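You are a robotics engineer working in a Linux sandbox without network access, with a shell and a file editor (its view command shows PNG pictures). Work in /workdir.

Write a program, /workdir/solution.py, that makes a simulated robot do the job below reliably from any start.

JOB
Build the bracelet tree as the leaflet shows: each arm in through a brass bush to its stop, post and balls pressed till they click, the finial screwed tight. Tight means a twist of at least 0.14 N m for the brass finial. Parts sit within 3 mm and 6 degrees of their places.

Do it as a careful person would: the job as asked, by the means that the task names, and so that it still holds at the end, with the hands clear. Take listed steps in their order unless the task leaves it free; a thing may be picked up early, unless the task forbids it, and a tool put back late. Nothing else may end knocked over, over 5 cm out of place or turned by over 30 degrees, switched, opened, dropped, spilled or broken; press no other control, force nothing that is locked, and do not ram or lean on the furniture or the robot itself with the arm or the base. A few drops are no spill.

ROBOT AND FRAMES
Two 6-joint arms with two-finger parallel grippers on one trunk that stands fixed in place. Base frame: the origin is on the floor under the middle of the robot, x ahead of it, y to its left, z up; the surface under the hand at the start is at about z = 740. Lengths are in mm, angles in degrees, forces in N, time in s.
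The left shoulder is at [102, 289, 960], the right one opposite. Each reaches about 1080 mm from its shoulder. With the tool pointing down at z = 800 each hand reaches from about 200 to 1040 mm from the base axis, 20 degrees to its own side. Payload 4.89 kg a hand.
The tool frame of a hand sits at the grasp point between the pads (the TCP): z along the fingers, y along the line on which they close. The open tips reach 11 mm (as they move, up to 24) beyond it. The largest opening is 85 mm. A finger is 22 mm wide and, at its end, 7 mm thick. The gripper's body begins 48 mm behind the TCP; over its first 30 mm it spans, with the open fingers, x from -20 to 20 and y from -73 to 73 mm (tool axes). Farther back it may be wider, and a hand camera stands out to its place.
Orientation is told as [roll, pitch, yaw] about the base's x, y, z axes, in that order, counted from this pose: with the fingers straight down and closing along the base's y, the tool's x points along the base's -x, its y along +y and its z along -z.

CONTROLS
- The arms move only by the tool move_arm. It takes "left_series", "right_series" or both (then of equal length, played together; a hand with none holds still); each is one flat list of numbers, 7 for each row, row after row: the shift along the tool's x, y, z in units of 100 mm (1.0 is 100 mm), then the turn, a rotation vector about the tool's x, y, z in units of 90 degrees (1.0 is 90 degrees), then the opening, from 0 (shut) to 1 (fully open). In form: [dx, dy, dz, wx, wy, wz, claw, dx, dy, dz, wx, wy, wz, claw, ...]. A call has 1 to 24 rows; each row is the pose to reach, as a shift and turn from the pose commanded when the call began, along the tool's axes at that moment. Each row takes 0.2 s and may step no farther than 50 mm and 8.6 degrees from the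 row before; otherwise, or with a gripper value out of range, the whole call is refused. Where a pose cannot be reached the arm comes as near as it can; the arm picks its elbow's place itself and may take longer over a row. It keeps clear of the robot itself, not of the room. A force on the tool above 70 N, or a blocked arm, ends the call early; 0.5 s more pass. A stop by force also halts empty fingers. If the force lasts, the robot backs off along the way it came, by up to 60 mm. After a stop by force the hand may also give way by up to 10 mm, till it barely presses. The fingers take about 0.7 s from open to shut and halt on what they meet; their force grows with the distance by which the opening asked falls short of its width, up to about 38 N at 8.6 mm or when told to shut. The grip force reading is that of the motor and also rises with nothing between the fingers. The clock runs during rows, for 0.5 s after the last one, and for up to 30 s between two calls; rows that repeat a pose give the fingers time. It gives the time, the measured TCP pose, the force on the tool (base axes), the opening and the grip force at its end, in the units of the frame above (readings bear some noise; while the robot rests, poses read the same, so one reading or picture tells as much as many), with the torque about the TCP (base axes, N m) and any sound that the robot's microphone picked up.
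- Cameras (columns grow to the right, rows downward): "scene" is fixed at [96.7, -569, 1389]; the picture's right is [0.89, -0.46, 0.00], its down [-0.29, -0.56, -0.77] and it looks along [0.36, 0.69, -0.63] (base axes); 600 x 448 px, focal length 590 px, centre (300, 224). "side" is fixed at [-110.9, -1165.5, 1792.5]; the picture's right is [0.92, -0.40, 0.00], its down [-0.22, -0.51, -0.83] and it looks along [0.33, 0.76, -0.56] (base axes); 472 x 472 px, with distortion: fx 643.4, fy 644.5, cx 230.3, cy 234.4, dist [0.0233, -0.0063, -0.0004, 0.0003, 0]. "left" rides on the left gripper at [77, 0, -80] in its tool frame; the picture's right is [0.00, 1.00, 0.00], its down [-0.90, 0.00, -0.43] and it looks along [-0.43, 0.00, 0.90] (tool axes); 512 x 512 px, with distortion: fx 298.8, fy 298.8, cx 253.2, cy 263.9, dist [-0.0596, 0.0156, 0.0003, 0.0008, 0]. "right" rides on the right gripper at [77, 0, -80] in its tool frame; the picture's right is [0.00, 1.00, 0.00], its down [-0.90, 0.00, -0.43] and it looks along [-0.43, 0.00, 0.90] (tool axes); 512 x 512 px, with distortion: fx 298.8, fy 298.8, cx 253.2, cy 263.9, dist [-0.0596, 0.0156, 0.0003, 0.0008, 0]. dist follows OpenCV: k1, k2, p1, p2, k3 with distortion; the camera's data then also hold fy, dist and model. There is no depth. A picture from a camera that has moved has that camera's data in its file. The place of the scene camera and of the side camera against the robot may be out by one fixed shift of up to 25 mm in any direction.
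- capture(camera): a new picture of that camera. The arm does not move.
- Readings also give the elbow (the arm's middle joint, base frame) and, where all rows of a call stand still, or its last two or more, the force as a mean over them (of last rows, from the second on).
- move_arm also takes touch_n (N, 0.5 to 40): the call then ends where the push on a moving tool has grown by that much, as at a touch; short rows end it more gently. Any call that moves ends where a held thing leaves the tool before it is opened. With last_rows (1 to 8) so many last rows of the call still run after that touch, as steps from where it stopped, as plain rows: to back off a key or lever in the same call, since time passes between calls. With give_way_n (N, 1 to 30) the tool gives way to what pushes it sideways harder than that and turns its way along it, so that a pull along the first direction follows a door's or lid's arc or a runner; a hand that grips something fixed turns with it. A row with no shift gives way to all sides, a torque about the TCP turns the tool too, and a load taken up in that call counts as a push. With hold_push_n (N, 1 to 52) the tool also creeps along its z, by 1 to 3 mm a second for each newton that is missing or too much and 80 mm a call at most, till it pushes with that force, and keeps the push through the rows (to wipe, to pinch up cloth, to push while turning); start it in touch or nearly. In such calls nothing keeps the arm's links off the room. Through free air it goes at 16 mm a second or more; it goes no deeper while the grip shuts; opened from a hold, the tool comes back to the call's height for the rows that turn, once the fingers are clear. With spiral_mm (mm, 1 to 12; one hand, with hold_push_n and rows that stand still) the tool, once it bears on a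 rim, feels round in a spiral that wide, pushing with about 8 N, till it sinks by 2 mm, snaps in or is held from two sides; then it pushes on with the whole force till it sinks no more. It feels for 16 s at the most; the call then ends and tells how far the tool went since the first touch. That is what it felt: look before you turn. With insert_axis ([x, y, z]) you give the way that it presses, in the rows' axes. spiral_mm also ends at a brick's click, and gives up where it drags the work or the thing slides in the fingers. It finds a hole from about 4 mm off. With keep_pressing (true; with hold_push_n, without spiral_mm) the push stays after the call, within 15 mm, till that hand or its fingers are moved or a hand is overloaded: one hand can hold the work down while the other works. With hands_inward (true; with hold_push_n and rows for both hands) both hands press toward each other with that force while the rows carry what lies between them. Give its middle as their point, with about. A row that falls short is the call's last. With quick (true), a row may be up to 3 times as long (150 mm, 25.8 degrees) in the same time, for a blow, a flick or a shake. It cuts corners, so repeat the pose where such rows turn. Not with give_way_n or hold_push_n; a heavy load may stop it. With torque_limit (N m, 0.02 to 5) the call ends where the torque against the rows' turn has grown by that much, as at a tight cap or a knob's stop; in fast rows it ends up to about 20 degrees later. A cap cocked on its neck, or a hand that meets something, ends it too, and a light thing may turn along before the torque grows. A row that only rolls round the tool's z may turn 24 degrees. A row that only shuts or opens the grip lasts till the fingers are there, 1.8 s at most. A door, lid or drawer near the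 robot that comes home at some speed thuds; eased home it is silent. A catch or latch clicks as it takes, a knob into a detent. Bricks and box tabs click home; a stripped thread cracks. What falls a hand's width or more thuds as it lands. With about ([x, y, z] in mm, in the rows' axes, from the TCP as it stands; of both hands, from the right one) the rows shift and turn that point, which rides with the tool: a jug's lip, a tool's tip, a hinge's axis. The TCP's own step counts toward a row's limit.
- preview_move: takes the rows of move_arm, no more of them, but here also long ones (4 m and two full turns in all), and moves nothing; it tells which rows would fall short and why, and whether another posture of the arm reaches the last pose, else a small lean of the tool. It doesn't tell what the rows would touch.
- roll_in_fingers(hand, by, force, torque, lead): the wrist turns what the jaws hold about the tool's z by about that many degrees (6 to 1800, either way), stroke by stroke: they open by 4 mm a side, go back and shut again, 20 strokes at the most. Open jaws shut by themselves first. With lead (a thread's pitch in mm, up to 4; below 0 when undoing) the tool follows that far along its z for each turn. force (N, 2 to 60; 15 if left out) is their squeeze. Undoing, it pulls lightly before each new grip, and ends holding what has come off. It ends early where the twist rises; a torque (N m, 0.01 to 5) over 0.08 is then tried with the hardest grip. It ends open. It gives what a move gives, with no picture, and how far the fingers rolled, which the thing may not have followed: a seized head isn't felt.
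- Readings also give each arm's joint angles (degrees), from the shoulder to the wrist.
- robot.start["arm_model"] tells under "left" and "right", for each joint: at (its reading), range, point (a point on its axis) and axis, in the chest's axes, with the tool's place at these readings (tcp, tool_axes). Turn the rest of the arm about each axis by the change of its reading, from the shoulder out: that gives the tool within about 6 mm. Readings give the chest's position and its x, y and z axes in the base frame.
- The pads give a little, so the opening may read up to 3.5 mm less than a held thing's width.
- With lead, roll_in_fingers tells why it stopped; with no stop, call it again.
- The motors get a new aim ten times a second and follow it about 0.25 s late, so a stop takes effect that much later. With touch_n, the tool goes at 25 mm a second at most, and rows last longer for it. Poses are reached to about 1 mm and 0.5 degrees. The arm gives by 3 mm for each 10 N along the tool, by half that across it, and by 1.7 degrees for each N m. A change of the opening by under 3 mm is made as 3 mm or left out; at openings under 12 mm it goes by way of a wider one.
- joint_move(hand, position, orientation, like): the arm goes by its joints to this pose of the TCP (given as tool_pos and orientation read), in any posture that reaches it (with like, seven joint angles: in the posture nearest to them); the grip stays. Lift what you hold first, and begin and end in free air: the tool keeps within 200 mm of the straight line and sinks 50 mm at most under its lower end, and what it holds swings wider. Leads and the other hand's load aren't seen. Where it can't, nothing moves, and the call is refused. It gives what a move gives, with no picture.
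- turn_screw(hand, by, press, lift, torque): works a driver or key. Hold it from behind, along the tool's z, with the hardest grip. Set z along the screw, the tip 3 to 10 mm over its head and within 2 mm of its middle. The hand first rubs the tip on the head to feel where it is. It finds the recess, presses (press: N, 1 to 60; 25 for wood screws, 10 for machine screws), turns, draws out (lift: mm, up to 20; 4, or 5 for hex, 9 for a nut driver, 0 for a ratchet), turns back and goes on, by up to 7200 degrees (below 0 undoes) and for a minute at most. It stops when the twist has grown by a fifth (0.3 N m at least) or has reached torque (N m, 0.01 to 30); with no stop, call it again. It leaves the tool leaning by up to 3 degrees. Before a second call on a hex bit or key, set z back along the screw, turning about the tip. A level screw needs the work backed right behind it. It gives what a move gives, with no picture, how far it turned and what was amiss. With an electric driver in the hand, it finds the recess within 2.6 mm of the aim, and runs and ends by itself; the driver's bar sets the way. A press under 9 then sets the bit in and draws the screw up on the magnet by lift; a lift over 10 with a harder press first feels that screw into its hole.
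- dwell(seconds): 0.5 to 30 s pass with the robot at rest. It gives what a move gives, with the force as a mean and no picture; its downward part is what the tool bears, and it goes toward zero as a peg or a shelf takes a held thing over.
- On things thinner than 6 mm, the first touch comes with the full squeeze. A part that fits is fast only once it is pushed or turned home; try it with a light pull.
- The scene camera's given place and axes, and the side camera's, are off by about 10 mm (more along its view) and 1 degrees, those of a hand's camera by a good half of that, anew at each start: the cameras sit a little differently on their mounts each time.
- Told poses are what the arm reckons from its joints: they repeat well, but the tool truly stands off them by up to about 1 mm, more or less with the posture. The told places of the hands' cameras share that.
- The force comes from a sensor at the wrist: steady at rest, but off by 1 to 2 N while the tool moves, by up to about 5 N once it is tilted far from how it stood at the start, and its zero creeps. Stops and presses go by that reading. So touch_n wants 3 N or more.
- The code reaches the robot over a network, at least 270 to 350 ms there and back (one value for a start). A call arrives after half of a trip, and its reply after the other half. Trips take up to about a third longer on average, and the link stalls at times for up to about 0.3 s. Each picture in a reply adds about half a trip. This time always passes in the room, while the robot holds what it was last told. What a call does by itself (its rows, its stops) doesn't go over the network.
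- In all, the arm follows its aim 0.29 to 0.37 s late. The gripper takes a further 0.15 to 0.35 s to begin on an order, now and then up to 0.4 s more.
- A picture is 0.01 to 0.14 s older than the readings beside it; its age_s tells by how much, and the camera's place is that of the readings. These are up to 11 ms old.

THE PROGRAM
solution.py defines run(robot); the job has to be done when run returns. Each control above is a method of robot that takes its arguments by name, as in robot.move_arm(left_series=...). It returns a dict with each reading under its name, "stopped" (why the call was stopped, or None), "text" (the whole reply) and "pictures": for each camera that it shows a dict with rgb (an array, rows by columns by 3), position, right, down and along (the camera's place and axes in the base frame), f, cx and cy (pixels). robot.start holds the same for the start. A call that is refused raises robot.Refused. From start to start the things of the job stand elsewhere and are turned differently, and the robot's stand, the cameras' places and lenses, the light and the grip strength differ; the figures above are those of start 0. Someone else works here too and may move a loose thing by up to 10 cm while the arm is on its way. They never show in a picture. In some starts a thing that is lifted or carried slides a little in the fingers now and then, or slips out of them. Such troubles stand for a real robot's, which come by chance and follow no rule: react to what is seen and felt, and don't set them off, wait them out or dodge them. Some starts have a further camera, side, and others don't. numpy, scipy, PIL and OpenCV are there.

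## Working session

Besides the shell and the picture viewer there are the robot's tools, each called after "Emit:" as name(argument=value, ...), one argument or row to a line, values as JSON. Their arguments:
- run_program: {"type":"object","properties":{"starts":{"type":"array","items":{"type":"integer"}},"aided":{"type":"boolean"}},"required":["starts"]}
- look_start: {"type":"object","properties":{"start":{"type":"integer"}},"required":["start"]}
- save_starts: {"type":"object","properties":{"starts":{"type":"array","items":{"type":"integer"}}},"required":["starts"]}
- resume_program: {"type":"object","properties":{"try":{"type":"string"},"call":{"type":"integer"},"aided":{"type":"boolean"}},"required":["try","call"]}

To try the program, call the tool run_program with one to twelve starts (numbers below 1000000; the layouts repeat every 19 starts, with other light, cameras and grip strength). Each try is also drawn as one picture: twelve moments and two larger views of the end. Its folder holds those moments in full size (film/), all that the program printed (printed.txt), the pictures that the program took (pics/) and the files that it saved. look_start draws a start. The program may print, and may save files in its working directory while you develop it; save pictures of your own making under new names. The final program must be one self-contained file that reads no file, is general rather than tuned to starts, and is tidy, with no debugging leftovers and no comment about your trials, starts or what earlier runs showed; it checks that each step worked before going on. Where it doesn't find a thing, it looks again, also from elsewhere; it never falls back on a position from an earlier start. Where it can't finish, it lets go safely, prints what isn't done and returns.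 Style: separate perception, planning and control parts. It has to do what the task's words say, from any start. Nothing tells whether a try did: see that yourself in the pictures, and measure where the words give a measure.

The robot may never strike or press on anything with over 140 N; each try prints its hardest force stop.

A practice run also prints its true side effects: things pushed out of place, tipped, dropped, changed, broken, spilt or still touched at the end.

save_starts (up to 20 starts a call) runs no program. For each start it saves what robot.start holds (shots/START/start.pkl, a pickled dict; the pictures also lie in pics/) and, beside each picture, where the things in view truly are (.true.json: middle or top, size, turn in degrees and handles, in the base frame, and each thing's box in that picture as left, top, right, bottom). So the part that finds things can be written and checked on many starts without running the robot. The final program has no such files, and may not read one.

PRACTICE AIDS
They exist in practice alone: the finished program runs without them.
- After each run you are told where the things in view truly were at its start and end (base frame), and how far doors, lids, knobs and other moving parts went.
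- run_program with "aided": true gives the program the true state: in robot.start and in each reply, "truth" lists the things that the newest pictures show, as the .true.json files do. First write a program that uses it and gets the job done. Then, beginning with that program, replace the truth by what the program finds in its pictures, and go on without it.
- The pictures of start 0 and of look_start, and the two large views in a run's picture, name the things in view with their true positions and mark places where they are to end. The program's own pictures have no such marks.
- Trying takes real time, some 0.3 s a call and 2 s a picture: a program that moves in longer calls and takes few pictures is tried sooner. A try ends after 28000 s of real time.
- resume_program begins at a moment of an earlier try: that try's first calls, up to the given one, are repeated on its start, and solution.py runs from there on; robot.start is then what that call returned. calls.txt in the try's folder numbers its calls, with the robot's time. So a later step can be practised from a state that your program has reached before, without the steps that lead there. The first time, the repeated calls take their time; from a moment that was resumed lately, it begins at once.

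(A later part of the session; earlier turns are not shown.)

```bash
cd /workdir; ls; wc -l src/*.py; cat src/10_geometry.py src/20_camera.py
```

```text
__pycache__
build.sh
dev
lay
mont.py
pics
pm.py
runs
shots
solution.py
src
src_024
start0
stop.txt
truth.py
v
   416 src/10_geometry.py
   176 src/20_camera.py
   209 src/30_measure.py
   180 src/40_finding.py
   495 src/50_planning.py
   254 src/60_control.py
   254 src/65_sight.py
   487 src/70_job.py
  2471 total
"""Builds the bracelet tree with two arms.

The parts of this file: geometry (frames, solids, shapes of the parts and of the robot),
perception (cameras, calibration, finding and measuring), planning (clearance, paths, choice of
views), control (moves and grips), and the steps of the job. Units: mm, degrees, N.
"""
import contextlib
import functools
import itertools
import math
import re

import cv2
import numpy as np
from scipy import ndimage
from scipy.optimize import least_squares
from scipy.spatial.transform import Rotation

# ----------------------------------------------------------------------------------------------
# Geometry
# ----------------------------------------------------------------------------------------------

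X, Y, Z = np.eye(3)
ORIGIN = np.zeros(3)
HANDS = ("left", "right")
TABLE = 740.0


class Setback(Exception):
    """A search, a move or a check has failed; the step may be tried again."""


class Blocked(Setback):
    """No free way leads to a pose."""


def norm(v):
    return np.linalg.norm(v, axis=-1)


def unit(v):
    v = np.asarray(v, float)
    return v / np.maximum(norm(v), 1e-9)[..., None]


def wrap(angle, period=360.0):
    return (angle + period / 2) % period - period / 2


def heading(azimuth):
    return np.array([math.cos(math.radians(azimuth)), math.sin(math.radians(azimuth)), 0.0])


def azimuth_of(v):
    return math.degrees(math.atan2(v[1], v[0]))


def angle_between(a, b):
    return math.degrees(math.acos(np.clip(unit(a) @ unit(b), -1, 1)))


def rotation(vector):
    return Rotation.from_rotvec(vector, degrees=True).as_matrix()


def rotation_vector(matrix):
    return Rotation.from_matrix(matrix).as_rotvec(degrees=True)


def axes(z, x):
    """The rotation with the given z axis whose x axis is nearest to the given one."""
    z = unit(z)
    x = unit(x - z * (z @ x))
    return np.column_stack([x, np.cross(z, x), z])


def pose(position=(0, 0, 0), matrix=None):
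    result = np.eye(4)
    result[:3, 3] = position
    if matrix is not None:
        result[:3, :3] = matrix
    return result


def inverse(t):
    return pose(-t[:3, :3].T @ t[:3, 3], t[:3, :3].T)


def place(t, points):
    return np.asarray(points, float) @ t[:3, :3].T + t[:3, 3]


def shifted(t, shift):
    return pose(t[:3, 3] + shift, t[:3, :3])


def upright(position, yaw):
    return pose(position, rotation(Z * yaw))


def separation(a, b):
    """Distance and angle between two poses."""
    return norm(a[:3, 3] - b[:3, 3]), norm(rotation_vector(a[:3, :3].T @ b[:3, :3]))


def blend(a, b, share):
    turn = rotation(share * rotation_vector(a[:3, :3].T @ b[:3, :3]))
    return pose(a[:3, 3] + share * (b[:3, 3] - a[:3, 3]), a[:3, :3] @ turn)


def line(a, b, step, turn=7.5):
    """Poses on the straight way from a (left out) to b."""
    distance, angle = separation(a, b)
    count = max(1, math.ceil(max(distance / step, angle / turn)))
    return [blend(a, b, (i + 1) / count) for i in range(count)]


def level_grid(low, high, step, height):
    xs, ys = (np.arange(a, b, step) for a, b in zip(low, high))
    return np.stack(np.meshgrid(xs, ys, [height], indexing="ij"), -1)[:, :, 0]


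def leaning(azimuth, lean):
    """Tool axes for fingers that point down, leaning toward the azimuth, camera behind."""
    return rotation(Z * azimuth) @ rotation(-Y * lean) @ np.diag([-1.0, 1.0, -1.0])


RED, BRASS, PALE, WHITE, DARK, GREEN, OTHER = range(7)
BOX, CYLINDER, SPHERE = (0, 0, 0), (1, 1, 0), (1, 1, 1)


class Solids:
    """Boxes, cylinders and spheres, held in arrays for distance and ray queries."""

    def __init__(self, frames=(), half=(), round_axes=(), colour=()):
        self.frames = np.asarray(frames, float).reshape(-1, 4, 4)
        self.half = np.asarray(half, float).reshape(-1, 3)
        self.round_axes = np.asarray(round_axes, float).reshape(-1, 3)
        self.colour = np.asarray(colour, int)

    def _arrays(self):
        return self.frames, self.half, self.round_axes, self.colour

    def __len__(self):
        return len(self.half)

    def __getitem__(self, index):
        return Solids(*(a[index] for a in self._arrays()))

    def __add__(self, other):
        return Solids(*(np.concatenate(pair) for pair in zip(self._arrays(), other._arrays())))

    def at(self, t):
        return Solids(t @ self.frames, self.half, self.round_axes, self.colour)

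    def grown(self, margin):
        return Solids(self.frames, self.half + margin, self.round_axes, self.colour)

    def _local(self, points):
        matrices = self.frames[:, :3, :3]
        return points @ matrices - self.frames[:, None, :3, 3] @ matrices

    def distance(self, points):
        """Signed distance of each point from each solid: solids by points."""
        local = self._local(points)
        mask = self.round_axes[:, None]
        radial = norm(local * mask) - self.half[:, :1]
        gaps = np.where(mask > 0, -1e6, np.abs(local) - self.half[:, None])
        gaps[..., 0] = np.where(mask[..., 0] > 0, radial, gaps[..., 0])
        return norm(np.maximum(gaps, 0)) + np.minimum(gaps.max(-1), 0)

    def first_hit(self, origin, rays, grow=0.0):
        """Range and colour of what each ray meets first (inf and OTHER for nothing)."""
        if not len(self):
            return np.full(len(rays), np.inf), np.full(len(rays), OTHER)
        start = self._local(origin[None])
        way = rays @ self.frames[:, :3, :3]
        way = np.where(np.abs(way) < 1e-9, 1e-9, way)
        half, mask = self.half[:, None] + grow, self.round_axes[:, None]
        near = ((-np.sign(way) * half - start) / way).max(-1)
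        far = ((np.sign(way) * half - start) / way).min(-1)
        a = (way * way * mask).sum(-1) + 1e-12
        b = (way * start * mask).sum(-1)
        square = b * b - a * ((start * start * mask).sum(-1) - half[..., 0] ** 2)
        root = np.sqrt(np.maximum(square, 0))
        near, far = np.maximum(near, (-b - root) / a), np.minimum(far, (-b + root) / a)
        ranges = np.where((square >= 0) & (near < far) & (near > 0), near, np.inf)
        nearest = ranges.min(0)
        return nearest, np.where(np.isfinite(nearest), self.colour[ranges.argmin(0)], OTHER)

    def spheres(self):
        """Rows of centre and radius that fill the solids."""
        rows = []
        for frame, half, mask in zip(self.frames, self.half, self.round_axes):
            radius = half[0] if mask[0] else half.min()
            span = np.maximum(half - radius, 0) * (1 - mask)
            ticks = [np.linspace(-s, s, 1 + math.ceil(2 * s / max(radius, 11))) for s in span]
            rows += [[*place(frame, p), radius] for p in itertools.product(*ticks)]
        return np.array(rows).reshape(-1, 4)


def box(centre, size, colour=OTHER, matrix=None):
    return Solids(pose(centre, matrix), np.array(size) / 2, BOX, [colour])


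def rod(a, b, radius, colour=OTHER):
    a, b = np.asarray(a, float), np.asarray(b, float)
    matrix = axes(b - a, np.eye(3)[np.abs(b - a).argmin()])
    return Solids(pose((a + b) / 2, matrix), [radius, radius, norm(b - a) / 2], CYLINDER, [colour])


def globe(centre, radius, colour=OTHER):
    return Solids(pose(centre), [radius] * 3, SPHERE, [colour])


def union(solids):
    return sum(solids, Solids())


class Shape:
    """A kind of part: its solids, the flat marks on its faces, the width that the fingers hold,
    and the turn about its z after which it fits its seat again (None for a round one)."""

    def __init__(self, name, solids, marks=Solids(), width=0.0, period=None):
        self.name, self.solids, self.marks = name, solids, marks
        self.width, self.period = width, period
        self.middle = np.average(solids.frames[:, :3, 3], 0, solids.half.prod(1))


class Part:
    """A thing of some shape. It lies loose, or rides on a carrier: a hand or another part.

    astray: it has to be looked for. bed: where it lay when it was taken."""

    def __init__(self, shape, at):
        self.shape, self.carrier, self.offset = shape, None, at
        self.astray, self.bed = False, at

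    @property
    def pose(self):
        return self.offset if self.carrier is None else self.carrier.pose @ self.offset

    @pose.setter
    def pose(self, at):
        self.offset = at if self.carrier is None else inverse(self.carrier.pose) @ at

    @property
    def position(self):
        return self.pose[:3, 3]

    @property
    def solids(self):
        return self.shape.solids.at(self.pose)

    def attach(self, carrier):
        self.carrier, self.pose = carrier, self.pose

    def fall(self):
        self.attach(None)
        self.pose, self.astray = shifted(self.pose, Z * (TABLE - self.position[2])), True


# The post's frame: origin at the shoulder above the tenon, z up, x out of the face with three
# bushes, y out of the face with two. An arm's frame: z toward its pin, origin on the post's axis
# when it is at its stop. A ball's frame: origin at its centre, z out of its hole.
FOOT_HEIGHT = 30.0
POST_SIDE, POST_HEIGHT, TENON_LENGTH, STUD_LENGTH = 30.0, 254.5, 18.5, 9.0
HOLES = [(X, 70.0), (X, 150.0), (X, 230.0), (Y, 110.0), (Y, 190.0)]
KNOB, KNOB_RADIUS, SHOULDER, PIN_TIP = -82.7, 11.5, 72.0, 82.0
ARM_PLAY = SHOULDER - POST_SIDE / 2
BALL_RADIUS, BALL_FLAT = 12.0, 9.0
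THREAD_LEAD = 1.0


def _post_marks():
    marks = Solids()
    for normal, height in HOLES:
        face = normal * POST_SIDE / 2
        marks += rod(Z * height + face * 0.99, Z * height + face * 1.01, 12.5, BRASS)
        for side in (face, -face):
            marks += rod(Z * height + side * 0.99, Z * height + side * 1.01, 7.2, DARK)
    return marks


FOOT = Shape("foot", rod(-30 * Z, -16 * Z, 70, RED) + rod(-16 * Z, -0.8 * Z, 60, RED),
             box((0, 0, 0), (20.4, 20.4, 0.02), DARK))
POST = Shape("post", box(Z * POST_HEIGHT / 2, (POST_SIDE, POST_SIDE, POST_HEIGHT), RED)
             + box(-Z * TENON_LENGTH / 2, (19.5, 19.5, TENON_LENGTH), PALE)
             + rod(Z * POST_HEIGHT, Z * (POST_HEIGHT + STUD_LENGTH), 2.8, BRASS),
             _post_marks(), width=POST_SIDE, period=90)
COLLAR = Shape("collar", union(box((19.3, 0, 8), (7, 45.6, 16), BRASS).at(upright((0, 0, 0), a))
                               for a in (0, 90, 180, 270)), width=46, period=90)
ARM = Shape("arm", globe(KNOB * Z, KNOB_RADIUS, RED) + rod(KNOB * Z, (SHOULDER - 1) * Z, 6.85, RED)
            + rod((SHOULDER - 1) * Z, (PIN_TIP - 0.7) * Z, 3.9, RED)
            + rod(-20.2 * Z, -15 * Z, 9.45, BRASS), width=14)
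BALL = Shape("ball", globe((0, 0, 0), BALL_RADIUS, WHITE), width=24)
FINIAL = Shape("finial", rod(0 * Z, 12 * Z, 14.2, BRASS)
               + union(globe(z * Z, 0.455 * (35.5 - z), BRASS) for z in (12, 17, 21.5, 25.5, 29, 32)),
               width=28)
ARM_ENDS = Shape("arm", ARM.solids[[0, 3]] + BALL.solids.at(pose(Z * PIN_TIP)))


def tip_reach(opening):
    """How far the finger tips stand beyond the TCP."""
    return 24 - 0.93 * (57 - math.sqrt(57 ** 2 - (opening / 2 - 5.1) ** 2))


def _link(a, b, width, thickness):
    a, b = np.asarray(a, float), np.asarray(b, float)
    return box((a + b) / 2, (width, thickness, norm(b - a) + thickness), matrix=axes(b - a, X))


@functools.cache
def gripper_solids(opening):
    """Fingers, palm, camera and last wrist link, in the tool frame."""
    tip, gap = tip_reach(opening), opening / 2
    solids = (box((0, 0, -76), (30, 80, 56)) + rod(-103 * Z, -295 * Z, 39)
              + box((-44, 0, -103), (22, 40, 38)) + rod((35, 0, -125), (75, 0, -108), 6)
              + box((84, 0, -101), (27, 42, 25), matrix=rotation(-25.5 * Y)))
    for side in (-1, 1):
        mirror = np.array([1, side, 1])
        bend = mirror * (0, 56 + 0.1 * opening, -65 - 0.28 * opening)
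        solids += box(mirror * (0, gap + 6.5, tip - 19), (22, 13, 38))
        solids += _link(mirror * (0, gap + 7, tip - 46), mirror * (0, 13, -80), 39, 13)
        solids += _link(mirror * (0, gap + 24, tip - 51), bend, 28, 15)
        solids += _link(bend, mirror * (0, 33, -88), 28, 15)
    return solids


class Kinematics:
    """One six-joint arm, elbow up and wrist unflipped. Joint angles are in degrees."""

    UPPER, FORE, OFFSET, WRIST, TOOL = 425.0, 392.0, 134.0, 100.0, 242.0
    LOW = np.array([-100, -60, 18, 15, 22, -168])
    HIGH = np.array([100, 90, 157.5, 215, 143, 168])

    def __init__(self, base):
        self.base = np.asarray(base, float)
        self.side = math.copysign(1, base[1])

    def inverse(self, tool):
        """Joint angles for a tool pose, or None where it is out of reach."""
        z, back = tool[:3, 2], -tool[:3, 0]
        wrist = tool[:3, 3] - self.TOOL * z - self.base
        radius = math.hypot(wrist[0], wrist[1])
        if radius <= self.OFFSET:
            return None
        azimuth = azimuth_of(wrist) + self.side * math.degrees(math.asin(self.OFFSET / radius))
        out, lateral = heading(azimuth), heading(azimuth + 90)
        link = unit(np.cross(z, lateral))
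        joint = wrist - self.WRIST * link
        u, v = joint @ out, joint[2]
        cosine = (u * u + v * v - self.UPPER ** 2 - self.FORE ** 2) / (2 * self.UPPER * self.FORE)
        if abs(cosine) > 1:
            return None
        elbow = math.acos(cosine)
        shoulder = math.atan2(u, v) - math.atan2(self.FORE * math.sin(elbow),
                                                 self.UPPER + self.FORE * cosine)
        pitch = shoulder + elbow + math.atan2(link[2], link @ out)
        roll = -self.side * math.atan2(np.cross(link, back) @ z, link @ back)
        swing = math.acos(np.clip(-self.side * (z @ lateral), -1, 1))
        return np.array([-self.side * azimuth, *np.degrees([shoulder, elbow, pitch, swing, roll])])

    def allows(self, q):
        return q is not None and bool(np.all((q >= self.LOW) & (q <= self.HIGH)))

    def forward(self, q):
        """Tool poses and skeleton points for rows of joint angles.

        The points: shoulder, upper arm's start and end, forearm's start and end, and the middles
        of the last two wrist joints."""
        q = np.radians(np.atleast_2d(q)).T[..., None]
        out = X * np.cos(q[0]) - self.side * Y * np.sin(q[0])
        lateral = np.cross(Z, out)
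        inward = -self.side * self.OFFSET * lateral
        elbow = self.base + self.UPPER * (out * np.sin(q[1]) + Z * np.cos(q[1]))
        end = elbow + self.FORE * (out * np.sin(q[1] + q[2]) + Z * np.cos(q[1] + q[2]))
        link = out * np.cos(q[1] + q[2] - q[3]) - Z * np.sin(q[1] + q[2] - q[3])
        wrist = end + inward + self.WRIST * link
        z = np.sin(q[4]) * np.cross(lateral, link) - self.side * np.cos(q[4]) * lateral
        x = self.side * np.sin(q[5]) * np.cross(z, link) - np.cos(q[5]) * link
        tools = np.tile(np.eye(4), (len(z), 1, 1))
        tools[:, :3] = np.stack([x, np.cross(z, x), z, wrist + self.TOOL * z], -1)
        shoulder = np.broadcast_to(self.base, out.shape)
        return tools, np.stack([shoulder, shoulder + inward, elbow + inward, elbow, end,
                                end + inward, wrist], 1)

    def link_solids(self, q):
        """Base, shoulder, upper arm, elbow, forearm and two wrist links, in this order."""
        p = self.forward(q)[1][0]

        def housing(a, b, radius):
            way = unit(b - a)
            return rod(a - radius * way, b + radius * way, radius)

        return (rod(p[0] - 165 * Z, p[0] + 70 * Z, 72) + housing(p[0], p[1], 63)
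                + rod(p[1], p[2], 50) + housing(p[2], p[3], 62) + rod(p[3], p[4], 42)
                + housing(p[4], p[5], 45) + housing(p[5], p[6], 45))


class Limb:
    """What is known of one arm: joint angles, the tool's pose, the opening, the held part, and
    joint angles that it has turned out not to reach."""

    def __init__(self, name, base):
        self.name, self.kinematics, self.barred = name, Kinematics(base), []
        self.joints, self.pose, self.opening, self.load = np.zeros(6), np.eye(4), 0.0, None

    @property
    def position(self):
        return self.pose[:3, 3]

    @property
    def solids(self):
        gripper = gripper_solids(round(self.opening)).at(self.pose)
        return self.kinematics.link_solids(self.joints) + gripper

# ----------------------------------------------------------------------------------------------
# Perception: cameras and their calibration
# ----------------------------------------------------------------------------------------------

CAMERA_MOUNT = pose((77, 0, -80), np.column_stack([Y, (-0.9023, 0, -0.4312), (-0.4312, 0, 0.9023)]))
TABLE_COLOUR = np.array([119, 134.5, 126])


class Camera:
    """A hand's camera: its lens, how it truly sits on its mount, and the gains that undo its
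    colour cast."""

    def __init__(self, picture):
        self.focal = np.array([picture["f"], picture.get("fy", picture["f"])])
        self.centre = np.array([picture["cx"], picture["cy"]])
        self.distortion = np.array(picture.get("dist", np.zeros(5)), float)
        self.size = np.array(picture["rgb"].shape[1::-1])
        self.correction = np.eye(4)
        self.gains = np.ones(3, np.float32)

    def pixels(self, local):
        """Pixels of points in the camera's frame; far off the picture for those not in view."""
        x, y = np.moveaxis(local[..., :2] / np.maximum(local[..., 2:], 1e-3), -1, 0)
        k1, k2, p1, p2, k3 = self.distortion
        r2 = x * x + y * y
        gain = 1 + r2 * (k1 + r2 * (k2 + r2 * k3))
        bent = np.stack([x * gain + 2 * p1 * x * y + p2 * (r2 + 2 * x * x),
                         y * gain + 2 * p2 * x * y + p1 * (r2 + 2 * y * y)], -1)
        return np.where(r2[..., None] < 2.5, bent * self.focal + self.centre, -1e4)

    def directions(self, pixels):
        matrix = np.diag([*self.focal, 1.0])
        matrix[:2, 2] = self.centre
        flat = cv2.undistortPoints(np.array(pixels, float).reshape(-1, 1, 2), matrix,
                                   self.distortion).reshape(-1, 2)
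        return unit(np.column_stack([flat, np.ones(len(flat))]))


def sample(image, pixels):
    """An image's values at rows and columns of pixels; zero outside it."""
    grid = pixels.astype(np.float32)
    return cv2.remap(image, grid[..., 0], grid[..., 1], cv2.INTER_LINEAR)


def tints(colours):
    """Redness, yellowness and brightness of colours, as logarithms."""
    r, g, b = np.moveaxis(np.log(colours + 8), -1, 0)
    return r - g, g - b, (r + g + b) / 3


class View:
    """A camera at a pose, with what it saw there and the robot's solids that were in its way."""

    def __init__(self, camera, told, robot, rgb=None):
        self.camera, self.told, self.robot, self.rgb = camera, told, robot, rgb
        self.nudge = np.zeros(3)

    def image(self):
        gains = self.camera.gains
        return cv2.GaussianBlur(np.minimum(self.rgb * gains, 255 * gains.min()), (0, 0), 0.6)

    def glare(self):
        """For each pixel, from 0 to 1, how near it is to being burnt out."""
        return np.clip((self.rgb[..., :2].max(2).astype(np.float32) - 230) / 18, 0, 1)

    @property
    def pose(self):
        return shifted(self.told @ self.camera.correction, self.nudge)

    def project(self, points):
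        return self.camera.pixels(place(inverse(self.pose), points))

    def shows(self, pixels, border):
        return np.all((pixels > border) & (pixels < self.camera.size - 1 - border), -1)

    def likeness(self, colour):
        """For each pixel, from 0 to 1, how well it fits a colour."""
        red, yellow, bright = tints(self.image)
        tests = {RED: [(red - 0.18) / 0.12, (red - yellow + 0.1) / 0.1],
                 BRASS: [(yellow - 0.34) / 0.14, (yellow - red - 0.15) / 0.12],
                 WHITE: [(red + 0.06) / 0.04, (0.12 - red) / 0.04, (0.22 - yellow) / 0.05,
                         (bright - 4.3) / 0.3],
                 GREEN: [(-0.04 - red) / 0.04, (red + 0.26) / 0.04, (yellow + 0.05) / 0.04,
                         (0.22 - yellow) / 0.04, (bright - 3.6) / 0.3]}[colour]
        floor = self.glare if colour == BRASS else 0
        return np.clip(np.min(tests, 0), floor, 1).astype(np.float32)

    def open_pixels(self, screens):
        """For each pixel, whether it looks past the robot and past other solids."""
        ticks = [np.arange(4, size, 8) for size in self.camera.size]
        rays = self.camera.directions(np.stack(np.meshgrid(*ticks), -1)) @ self.pose[:3, :3].T
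        ranges = (self.robot + screens).first_hit(self.pose[:3, 3], rays, 1.5)[0]
        clear = (ranges > (self.pose[2, 3] - TABLE) / np.maximum(-rays[:, 2], 1e-3) - 10)
        clear = ndimage.binary_erosion(clear.reshape(len(ticks[1]), -1), border_value=1)
        return cv2.resize(clear.astype(np.float32), tuple(self.camera.size))


def balance_colours(views):
    """Sets a camera's colour gains from the table top: the commonest colour before the robot."""
    grid = level_grid((280, -450), (760, 500), 10, TABLE)
    colours = []
    for view in views:
        pixels = view.project(grid)
        colours.append(sample(view.rgb, pixels)[sample(view.open_pixels(Solids()), pixels) > 0.99])
    colours = np.concatenate(colours).astype(np.float32)
    if len(colours) < 200:
        raise Setback("the table isn't seen")
    hues, common = np.column_stack(tints(colours)[:2]), np.ones(len(colours), bool)
    for width in (0.15, 0.08, 0.05):
        gaps = norm(hues - np.median(hues[common], 0))
        common = gaps <= max(width, gaps.min())
    brightness = colours[common].sum(1, keepdims=True) + 1
    table = np.median(colours[common] / brightness, 0) * np.median(brightness)
    views[0].camera.gains[:] = TABLE_COLOUR / np.maximum(table, 1)


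def told_camera_pose(picture):
    return pose(picture["position"], axes(picture["along"], np.asarray(picture["right"], float)))


class Matches:
    """Features that pairs of one camera's views have in common."""

    def __init__(self, views):
        sift = cv2.SIFT_create(contrastThreshold=0.015, enable_precise_upscale=True)
        greys = [np.minimum((v.rgb * v.camera.gains).mean(2), 255).astype(np.uint8) for v in views]
        found = [sift.detectAndCompute(grey, None) for grey in greys]
        pairs, pixels = [], []
        for i, j in itertools.combinations(range(len(views)), 2):
            (points_i, codes_i), (points_j, codes_j) = found[i], found[j]
            if min(len(points_i), len(points_j)) < 2:
                continue
            for best, second in cv2.BFMatcher().knnMatch(codes_i, codes_j, k=2):
                a, b = points_i[best.queryIdx], points_j[best.trainIdx]
                if best.distance < 0.8 * second.distance and a.size < 12 < math.dist(a.pt, b.pt):
                    pairs.append((i, j))
                    pixels += [a.pt, b.pt]
        self.told = np.array([v.told for v in views])
        self.pairs = np.array(pairs, int).reshape(-1, 2)
        self.rays = views[0].camera.directions(pixels).reshape(-1, 2, 3) if pixels else None

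    def meet(self, correction):
        """Where the two rays of each match meet, by how many pixels they miss, and the sine of
        the angle between them."""
        frames = (self.told @ correction)[self.pairs]
        rays = np.einsum("nkij,nkj->nki", frames[..., :3, :3], self.rays)
        baseline = frames[:, 1, :3, 3] - frames[:, 0, :3, 3]
        sides = np.cross(baseline[:, None], rays)
        miss = 300 * (sides[:, 0] * rays[:, 1]).sum(1) / np.sqrt((sides ** 2).sum((1, 2)) + 1e-9)
        across = np.cross(rays[:, 0], rays[:, 1])
        depth = (sides[:, 1] * across).sum(1) / ((across ** 2).sum(1) + 1e-9)
        return frames[:, 0, :3, 3] + depth[:, None] * rays[:, 0], miss, norm(across) * (depth > 60)


def calibrate(views):
    """Finds how a camera sits on its mount. Returns the points that its views agree on."""
    matches = Matches(views)
    if matches.rays is None:
        return np.zeros((0, 3))
    _, miss, sine = matches.meet(np.eye(4))
    usable = (np.abs(miss) < 15) & (sine > 0.08)

    def residuals(x):
        return matches.meet(pose(x[:3], rotation(x[3:])))[1][usable]

    x = np.zeros(6)
    if usable.sum() > 100:
        for scale in (4, 1, 0.4):
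            x = least_squares(residuals, x, loss="cauchy", f_scale=scale).x
    views[0].camera.correction = pose(x[:3], rotation(x[3:]))
    points, miss, sine = matches.meet(views[0].camera.correction)
    return points[usable & (np.abs(miss) < 0.6) & (sine > 0.15)]
```

```bash
cd /workdir; cat src/30_measure.py
```

```text
# ----------------------------------------------------------------------------------------------
# Perception: measuring a part by its edges
# ----------------------------------------------------------------------------------------------

EDGE_SPACING = 2.0
COLOUR_STEP = np.array([[1.3, -1.3, 0], [0, 1.3, -1.3], [0.25, 0.25, 0.25]]).T


def _segment(a, b):
    count = max(2, min(60, int(norm(b - a) / EDGE_SPACING)))
    shares = (np.arange(count)[:, None] + 0.5) / count
    return a + shares * (b - a), np.tile(unit(b - a), (count, 1))


def _circle(centre, matrix, radius):
    count = int(np.clip(2 * math.pi * radius / EDGE_SPACING, 14, 100))
    angles = np.arange(count)[:, None] * 2 * math.pi / count
    u, v = matrix[:, 0], matrix[:, 1]
    return (centre + radius * (u * np.cos(angles) + v * np.sin(angles)),
            v * np.cos(angles) - u * np.sin(angles))


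def _curves(half, mask, eye):
    """The curves that may bound one solid for an eye in its frame, as points and tangents."""
    radius, flat = half[0], half[2] < 0.2
    if mask[2]:
        share = (radius / norm(eye)) ** 2
        matrix = axes(eye, np.eye(3)[np.abs(eye).argmin()])
        return [_circle(eye * share, matrix, radius * math.sqrt(1 - share))]
    if mask[0]:
        curves = [_circle(Z * z, np.eye(3), radius) for z in ([0] if flat else [-half[2], half[2]])]
        if not flat and norm(eye[:2]) > radius:
            swing = math.degrees(math.acos(radius / norm(eye[:2])))
            for side in (-swing, swing):
                rim = radius * heading(azimuth_of(eye) + side)
                curves.append(_segment(rim - Z * half[2], rim + Z * half[2]))
        return curves
    curves = []
    for axis, (i, j) in enumerate([(1, 2), (0, 2), (0, 1)]):
        for a, b in itertools.product((-1, 1), repeat=2):
            if (a * eye[i] > half[i]) != (b * eye[j] > half[j]) and not (flat and axis == 2):
                middle = np.zeros(3)
                middle[[i, j]] = a * half[i], b * half[j]
                way = np.eye(3)[axis] * half[axis]
                curves.append(_segment(middle - way, middle + way))
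    return curves


class Edges:
    """Samples of a part's edges that a view can see against another colour."""

    def __init__(self, shape, at, view, others):
        eye = view.pose[:3, 3]
        solids = shape.solids.at(at)
        drawn = solids + shape.marks.at(at)
        rows = []
        for index, frame in enumerate(drawn.frames):
            local_eye = place(inverse(frame), eye)
            if index >= len(solids) and abs(unit(local_eye)[2]) < 0.3:
                continue
            for points, tangents in _curves(drawn.half[index], drawn.round_axes[index], local_eye):
                rows.append(np.column_stack([place(frame, points), tangents @ frame[:3, :3].T,
                                             np.full(len(points), index)]))
        rows = np.concatenate(rows)
        rows = rows[view.shows(view.project(rows[:, :3]), 6)]
        points, tangents, index = rows[:, :3], rows[:, 3:6], rows[:, 6].astype(int)
        ranges, rays = norm(points - eye), unit(points - eye)
        outward = np.cross(rays, tangents)
        sideways = norm(outward)
        outward = unit(outward)
        outward *= np.sign(((points - drawn.frames[index, :3, 3]) * outward).sum(1))[:, None]
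        scene = solids + others
        clear = (sideways > 0.3) & (scene.first_hit(eye, rays, -0.4)[0] > ranges - 0.5)
        clear &= view.robot.first_hit(eye, rays, 1.5)[0] > ranges
        beside, behind = scene.first_hit(eye, unit(rays + 0.006 * outward))
        keep = clear & (behind != drawn.colour[index]) & (beside > ranges - 25)
        self.points, self.index, self.behind = points[keep], index[keep], behind[keep]
        self.colour = drawn.colour[self.index]
        self.pixels = view.project(self.points)
        along = unit(view.project(self.points + 0.1 * tangents[keep]) - self.pixels)
        self.normals = along[:, ::-1] * (1, -1)
        away = view.project(self.points + 0.1 * outward[keep]) - self.pixels
        self.normals *= np.sign((away * self.normals).sum(1))[:, None]
        self.gradient = np.stack([((view.project(self.points + 0.1 * axis) - self.pixels)
                                   * self.normals).sum(1) * 10 for axis in np.eye(3)], 1)

    def jacobian(self, pivot):
        """Pixels along each normal for a shift (mm) and turn (degrees) in the pivot's frame."""
        gradient = self.gradient @ pivot[:3, :3]
        lever = place(inverse(pivot), self.points)
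        return np.column_stack([gradient, np.radians(np.cross(lever, gradient))])

    def nearness(self, pivot, focus):
        return 1 / (1 + (norm(self.points - pivot[:3, 3]) / focus) ** 2)

    def search(self, view, span):
        """Offsets and strengths of the steps of the right kind along each sample's normal."""
        offsets = np.arange(-span - 2.5, span + 2.6, 0.5)
        lines = self.pixels[:, None] + offsets[:, None] * self.normals[:, None]
        along = self.normals[:, None, ::-1] * (1, -1)
        colours = sum(sample(view.image, lines + k * along) for k in (-1, 0, 1)) / 3
        slope = norm((colours[:, 6:-2] - colours[:, 2:-6]) @ COLOUR_STEP)
        before, here, after = slope[:, :-2], slope[:, 1:-1], slope[:, 2:]
        peak = (here >= before) & (here > after)
        exact = offsets[5:-5] + 0.25 * (after - before) / np.maximum(2 * here - before - after, 1e-6)
        inner, outer = tints(colours[:, 1:-9]), tints(colours[:, 9:-1])
        red, yellow, bright = (a - b for a, b in zip(inner, outer))
        gold, gold_outside = (y - 0.5 * np.maximum(r, 0) for r, y, _ in (inner, outer))
        glare = sample(view.glare, lines)
        brass = np.minimum((gold - gold_outside) / np.maximum(0.75 * gold, 0.28), gold / 0.3)
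        contrast = here / (colours[:, 5:-5].mean(-1) + 25)
        kind = self.colour[:, None]
        fitting = np.select(
            [kind == RED, kind == BRASS, kind == DARK, kind == PALE],
            [np.minimum(red / np.maximum(0.6 * inner[0], 0.25), inner[0] / 0.25),
             np.maximum(brass, (glare[:, 1:-9] - glare[:, 9:-1]) * (gold_outside < 0.3)),
             -bright / 0.4, np.where(self.behind[:, None] == RED, -red, red + yellow) / 0.25],
            (0.4 - np.hypot(inner[0], inner[1])) / 0.12)
        return exact, peak * np.clip(fitting, 0, 1) * np.clip(contrast / 0.2, 0, 1)


class Fit:
    """A measured pose, with the number of edges expected there and the share of them found."""

    def __init__(self, at, found):
        self.pose, self.count = at, len(found)
        self.support = float(np.mean(found)) if len(found) else 0.0

    @property
    def good(self):
        return self.support > 0.42 and self.count >= 14

    @property
    def evidence(self):
        return self.count * (self.support - 0.35)


class Subject:
    """Something to measure: a shape near a pose, among other solids.

    doubt: how far the pose may be off along and about the shape's own axes, at the pivot.
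    focus: the distance from the pivot within which edges count most."""

    def __init__(self, shape, at, doubt, others, pivot=None, focus=1000.0):
        self.shape, self.pose, self.others, self.focus = shape, at, others, focus
        self.hinge = pose(shape.middle if pivot is None else pivot)
        self.stiffness = 1.5 / np.square(np.maximum(doubt, 0.01))

    def information(self, view):
        """What a view would tell of the pose: the inverse of its covariance at the pivot."""
        edges, pivot = Edges(self.shape, self.pose, view, self.others), self.pose @ self.hinge
        jacobian, nearness = edges.jacobian(pivot), edges.nearness(pivot, self.focus)
        return (jacobian.T * nearness) @ jacobian / (1 + nearness.sum() / 40)


def _pick(offsets, strengths, expected, spread):
    """For each sample the likeliest step near where it is expected, and its weight."""
    likely = strengths * np.exp(-0.5 * ((offsets - expected[:, None]) / spread) ** 2)
    best = np.arange(len(likely)), likely.argmax(1)
    return offsets[best], likely[best]


def _fit_edges(subjects, views, span, slack):
    """Fits the subjects' poses, and a small shift of each view, searching so many pixels around."""
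    first = 6 * len(subjects)
    prior = np.diag(np.concatenate([*(s.stiffness for s in subjects),
                                    np.full(3 * len(views), 1.5 / slack ** 2)]))
    poses, total = [subject.pose for subject in subjects], np.zeros(len(prior))
    for reach, widening in ((span, 30), (min(span, 4), 2), (2, 1)):
        blocks = []
        for (i, subject), (j, view) in itertools.product(enumerate(subjects), enumerate(views)):
            nudge = slice(first + 3 * j, first + 3 * j + 3)
            view.nudge, pivot = total[nudge].copy(), poses[i] @ subject.hinge
            edges = Edges(subject.shape, poses[i], view, subject.others)
            if len(edges.points):
                jacobian = np.zeros((len(edges.points), len(prior)))
                jacobian[:, 6 * i:6 * i + 6], jacobian[:, nudge] = edges.jacobian(pivot), -edges.gradient
                blocks.append((jacobian, edges.nearness(pivot, widening * subject.focus),
                               np.full(len(jacobian), i), *edges.search(view, reach)))
        if not blocks:
            return [Fit(subject.pose, []) for subject in subjects]
        jacobian, nearness, owner, offsets, strengths = map(np.concatenate, zip(*blocks))
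        step = np.zeros(len(prior))
        for spread in np.geomspace(reach * 0.6, max(0.6, reach * 0.15), 10):
            seen, weights = _pick(offsets, strengths, jacobian @ step, spread)
            weighted = jacobian.T * weights * nearness / max(1.0, spread / 2)
            step = np.linalg.solve(weighted @ jacobian + prior, weighted @ seen - prior @ total)
        total += step
        poses = [at @ s.hinge @ pose(move[:3], rotation(move[3:])) @ inverse(s.hinge)
                 for at, s, move in zip(poses, subjects, step[:first].reshape(-1, 6))]
    found = _pick(offsets, strengths, jacobian @ step, 1.2)[1] > 0.3
    return [Fit(at, found[owner == i]) for i, at in enumerate(poses)]


def measure(subjects, views, slack=0.01):
    """Fits for subjects that the same views show: a near search, and a wide one if that isn't
    well supported. slack: by how many mm the views may disagree."""
    fits = _fit_edges(subjects, views, 10, slack)
    if min(fit.support for fit in fits) > 0.8:
        return fits
    return max(fits, _fit_edges(subjects, views, 26, slack),
               key=lambda fits: sum(fit.support for fit in fits))


def likeliest(shape, poses, doubt, others, views):
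    """The fit, begun from one of some poses, for which the views hold most evidence."""
    return max((_fit_edges([Subject(shape, at, doubt, others)], views, 10, 0.01)[0] for at in poses),
               key=lambda fit: fit.evidence)
```

```bash
cd /workdir; cat src/40_finding.py
```

```text
# ----------------------------------------------------------------------------------------------
# Perception: the room and the loose parts
# ----------------------------------------------------------------------------------------------

LEAFLET_WIDTH, LEAFLET_TOP = 420.0, TABLE + 268


def find_leaflet(points):
    """The frame of the leaning sheet that holds most of the points: origin at its middle, x along
    it, z out of its front."""
    points = points[(points[:, 2] > TABLE + 25) & (points[:, 2] < LEAFLET_TOP)]
    if len(points) < 30:
        raise Setback("the leaflet isn't seen")
    random, best = np.random.default_rng(0), np.zeros(len(points), bool)
    for a, b, c in points[random.integers(len(points), size=(400, 3))]:
        normal = unit(np.cross(b - a, c - a))
        near = (np.abs((points - a) @ normal) < 6) & (norm(points - a) < LEAFLET_WIDTH)
        if 0.15 < abs(normal[2]) < 0.85 and near.sum() > best.sum():
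            best = near
    if best.sum() < 30:
        raise Setback("the leaflet isn't seen")
    middle = points[best].mean(0)
    normal = np.linalg.svd(points[best] - middle, full_matrices=False)[2][2]
    normal *= np.sign(normal[2])
    frame = pose(middle, axes(normal, np.cross(Z, normal)))
    across = np.percentile(place(inverse(frame), points[best])[:, 0], (0.5, 99.5)).mean()
    return frame @ pose((across, ((TABLE + LEAFLET_TOP) / 2 - middle[2]) / frame[2, 1], 0))


def leaflet_solids(leaflet):
    """The sheet and the prop behind it."""
    length, width = (LEAFLET_TOP - TABLE) / leaflet[2, 1], LEAFLET_WIDTH + 40
    top = place(leaflet, (0, length / 2, 0))
    prop = box((-25, 0, (TABLE - top[2]) / 2), (50, width, top[2] - TABLE))
    return (box((0, 0, -10), (width, length, 20)).at(leaflet)
            + prop.at(upright(top, azimuth_of(leaflet[:3, 2]))))


class Room:
    """The table top's extent, and what stands on it, from where the views see the bare table."""

    CELL, TALLEST = 20, 280

    def __init__(self, views):
        self.views = views
        self.bare = [cv2.erode(v.likeness(GREEN), np.ones((3, 3))) * v.open_pixels(Solids())
                     for v in views]
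        grid = level_grid((100, -1100), (1300, 1300), 5, TABLE)
        seen = grid[ndimage.binary_opening(self._free(grid), iterations=3)][:, :2]
        if len(seen) < 2000:
            raise Setback("the table isn't seen")
        self.low, self.high = np.percentile(seen, (0.1, 99.9), axis=0)

    def _free(self, grid):
        return np.any([sample(bare, view.project(grid)) > 0.5
                       for view, bare in zip(self.views, self.bare)], 0)

    def walls(self):
        """Whatever lies beyond the table's far edge and ends counts as a wall."""
        (_, right), (far, left) = self.low, self.high
        return (box((far + 205, 0, 1000), (400, 4000, 2000))
                + box((0, left + 205, 1000), (4000, 400, 2000))
                + box((0, right - 205, 1000), (4000, 400, 2000)))

    def clutter(self, known):
        """Blocks over the places, away from the known solids, where something may stand."""
        ground = level_grid(self.low + 30, self.high - 20, self.CELL, TABLE)
        heights = np.full(ground.shape[:2], self.TALLEST)
        for height in (220, 160, 110, 60, 30, 0):
            heights[self._free(ground + Z * height)] = height
        for height in range(20, self.TALLEST, 40):
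            gaps = known.distance(ground.reshape(-1, 3) + Z * height).min(0)
            heights[gaps.reshape(heights.shape) < (60 if height == 20 else 35)] = 0
        heights = ndimage.maximum_filter(heights, 2, origin=-1)[::2, ::2]
        blocks = []
        for row, points in zip(heights, ground[::2, ::2] + self.CELL / 2 * (X + Y)):
            for height, run in itertools.groupby(zip(row, points), key=lambda cell: cell[0]):
                run = np.array([point for _, point in run])
                if height > 30:
                    size = (2 * self.CELL, 2 * self.CELL * len(run), height)
                    blocks.append(box(run.mean(0) + Z * height / 2, size))
        return union(blocks)


def lying(height):
    return pose(Z * (TABLE + height), axes(X, Y))


class Resting:
    """How a shape rests on the table: its pose at no yaw, the yaw after which its outline repeats,
    the poses that share that outline, and how far a first guess may be off."""

    def __init__(self, at, period, variants, doubt):
        self.pose, self.period, self.variants, self.doubt = at, period, variants, doubt


def _turns(*angles):
    return [upright((0, 0, 0), angle) for angle in angles]


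def _both_ways(variants, length):
    return variants + [pose(Z * length, rotation(180 * Y)) @ variant for variant in variants]


RESTING = {
    FOOT: Resting(pose(Z * (TABLE + FOOT_HEIGHT)), 1, _turns(*range(0, 90, 15)), [6, 6, 1, 0, 0, 8]),
    POST: Resting(lying(POST_SIDE / 2) @ pose(-Z * POST_HEIGHT / 2), 180,
                  _both_ways(_turns(0, 90, 180, 270), POST_HEIGHT), [4, 4, 6, 2, 2, 0]),
    COLLAR: Resting(pose(Z * TABLE), 90, _turns(0), [5, 5, 1, 0, 0, 5]),
    ARM: Resting(lying(24) @ pose(Z * 6), 180, _both_ways(_turns(0), -12), [4, 6, 6, 1.5, 2, 0]),
    BALL: Resting(pose(Z * (TABLE + 17), rotation(180 * Y)), 1, _turns(0), [5, 5, 1.5, 0, 0, 0]),
    FINIAL: Resting(pose(Z * (TABLE + 8)), 1, _turns(0), [5, 5, 1.5, 0, 0, 0]),
}


class Finder:
    """Looks for loose parts in an area of the table."""

    STEP = 2.5

    def __init__(self, views, low, high, screens):
        self.views, self.low, self.high = views, low, high
        self.open = [view.open_pixels(screens) for view in views]

    def _weights(self, points):
        """For each view, how well it sees the points: steeply, from near and unhindered."""
        weights = []
        for view, clear in zip(self.views, self.open):
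            way = view.pose[:3, 3] - points
            steep = way[..., 2] / norm(way)
            weights.append(sample(clear, view.project(points)) * steep ** 8 * (400 / norm(way)) ** 2)
        return np.array(weights)

    def _outline(self, solids, height):
        """A filter that answers to the solids' outline from above."""
        reach = self.STEP * math.ceil((norm(solids.frames[:, :2, 3]) + norm(solids.half)).max()
                                      / self.STEP + 4)
        grid = level_grid((-reach,) * 2, (reach + 1,) * 2, self.STEP, height)
        colours = solids.first_hit(Z * 1e5, unit(grid.reshape(-1, 3) - Z * 1e5))[1]
        colours = colours.reshape(grid.shape[:2])
        inside = colours == solids.colour[0]
        around = ndimage.binary_dilation(inside, iterations=3) & (colours == OTHER)
        return inside / inside.sum() - 1.5 * around / around.sum()

    def guesses(self, shape):
        """Poses at which a shape may rest, the likeliest first, each with its best views."""
        resting = RESTING[shape]
        solids = shape.solids.at(resting.pose)
        height = place(resting.pose, shape.middle)[2] + (10 if shape is FOOT else 4)
        grid = level_grid(self.low, self.high, self.STEP, height)
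        weights = self._weights(grid) + 1e-6
        plan = sum(w * sample(v.likeness(solids.colour[0]), v.project(grid))
                   for v, w in zip(self.views, weights)) / weights.sum(0)
        yaws = np.arange(0, resting.period, 5)
        scores = np.array([cv2.filter2D(plan, -1, self._outline(solids.at(upright(ORIGIN, yaw)), height))
                           for yaw in yaws])
        score = scores.max(0)
        while score.max() > 0.25:
            cell = np.unravel_index(score.argmax(), score.shape)
            guess = upright(grid[cell] * (1, 1, 0), yaws[scores[:, *cell].argmax()]) @ resting.pose
            gaps = shape.solids.at(guess).distance(grid.reshape(-1, 3)).min(0)
            score[gaps.reshape(score.shape) < 14] = score[cell] = 0
            yield guess, [self.views[i] for i in np.argsort(-weights[:, *cell])[:4]]

    def find(self, shape, count, others):
        """The best fits for up to so many parts of a shape, away from the other solids."""
        resting, fits = RESTING[shape], []
        for guess, views in itertools.islice(self.guesses(shape), count + 25):
            middle = place(guess, shape.middle)
            if middle[0] < self.low[0] + 30 or len(others) and others.distance(middle[None]).min() < 8:
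                continue
            fit = likeliest(shape, [guess @ v for v in resting.variants], resting.doubt, others, views)
            if fit.good and fit.support > 0.55:
                fits.append(fit)
                others += shape.solids.at(fit.pose)
            if sum(fit.support > 0.75 for fit in fits) == count or len(fits) == count + 2:
                break
        return sorted(fits, key=lambda fit: -fit.support)[:count]
```

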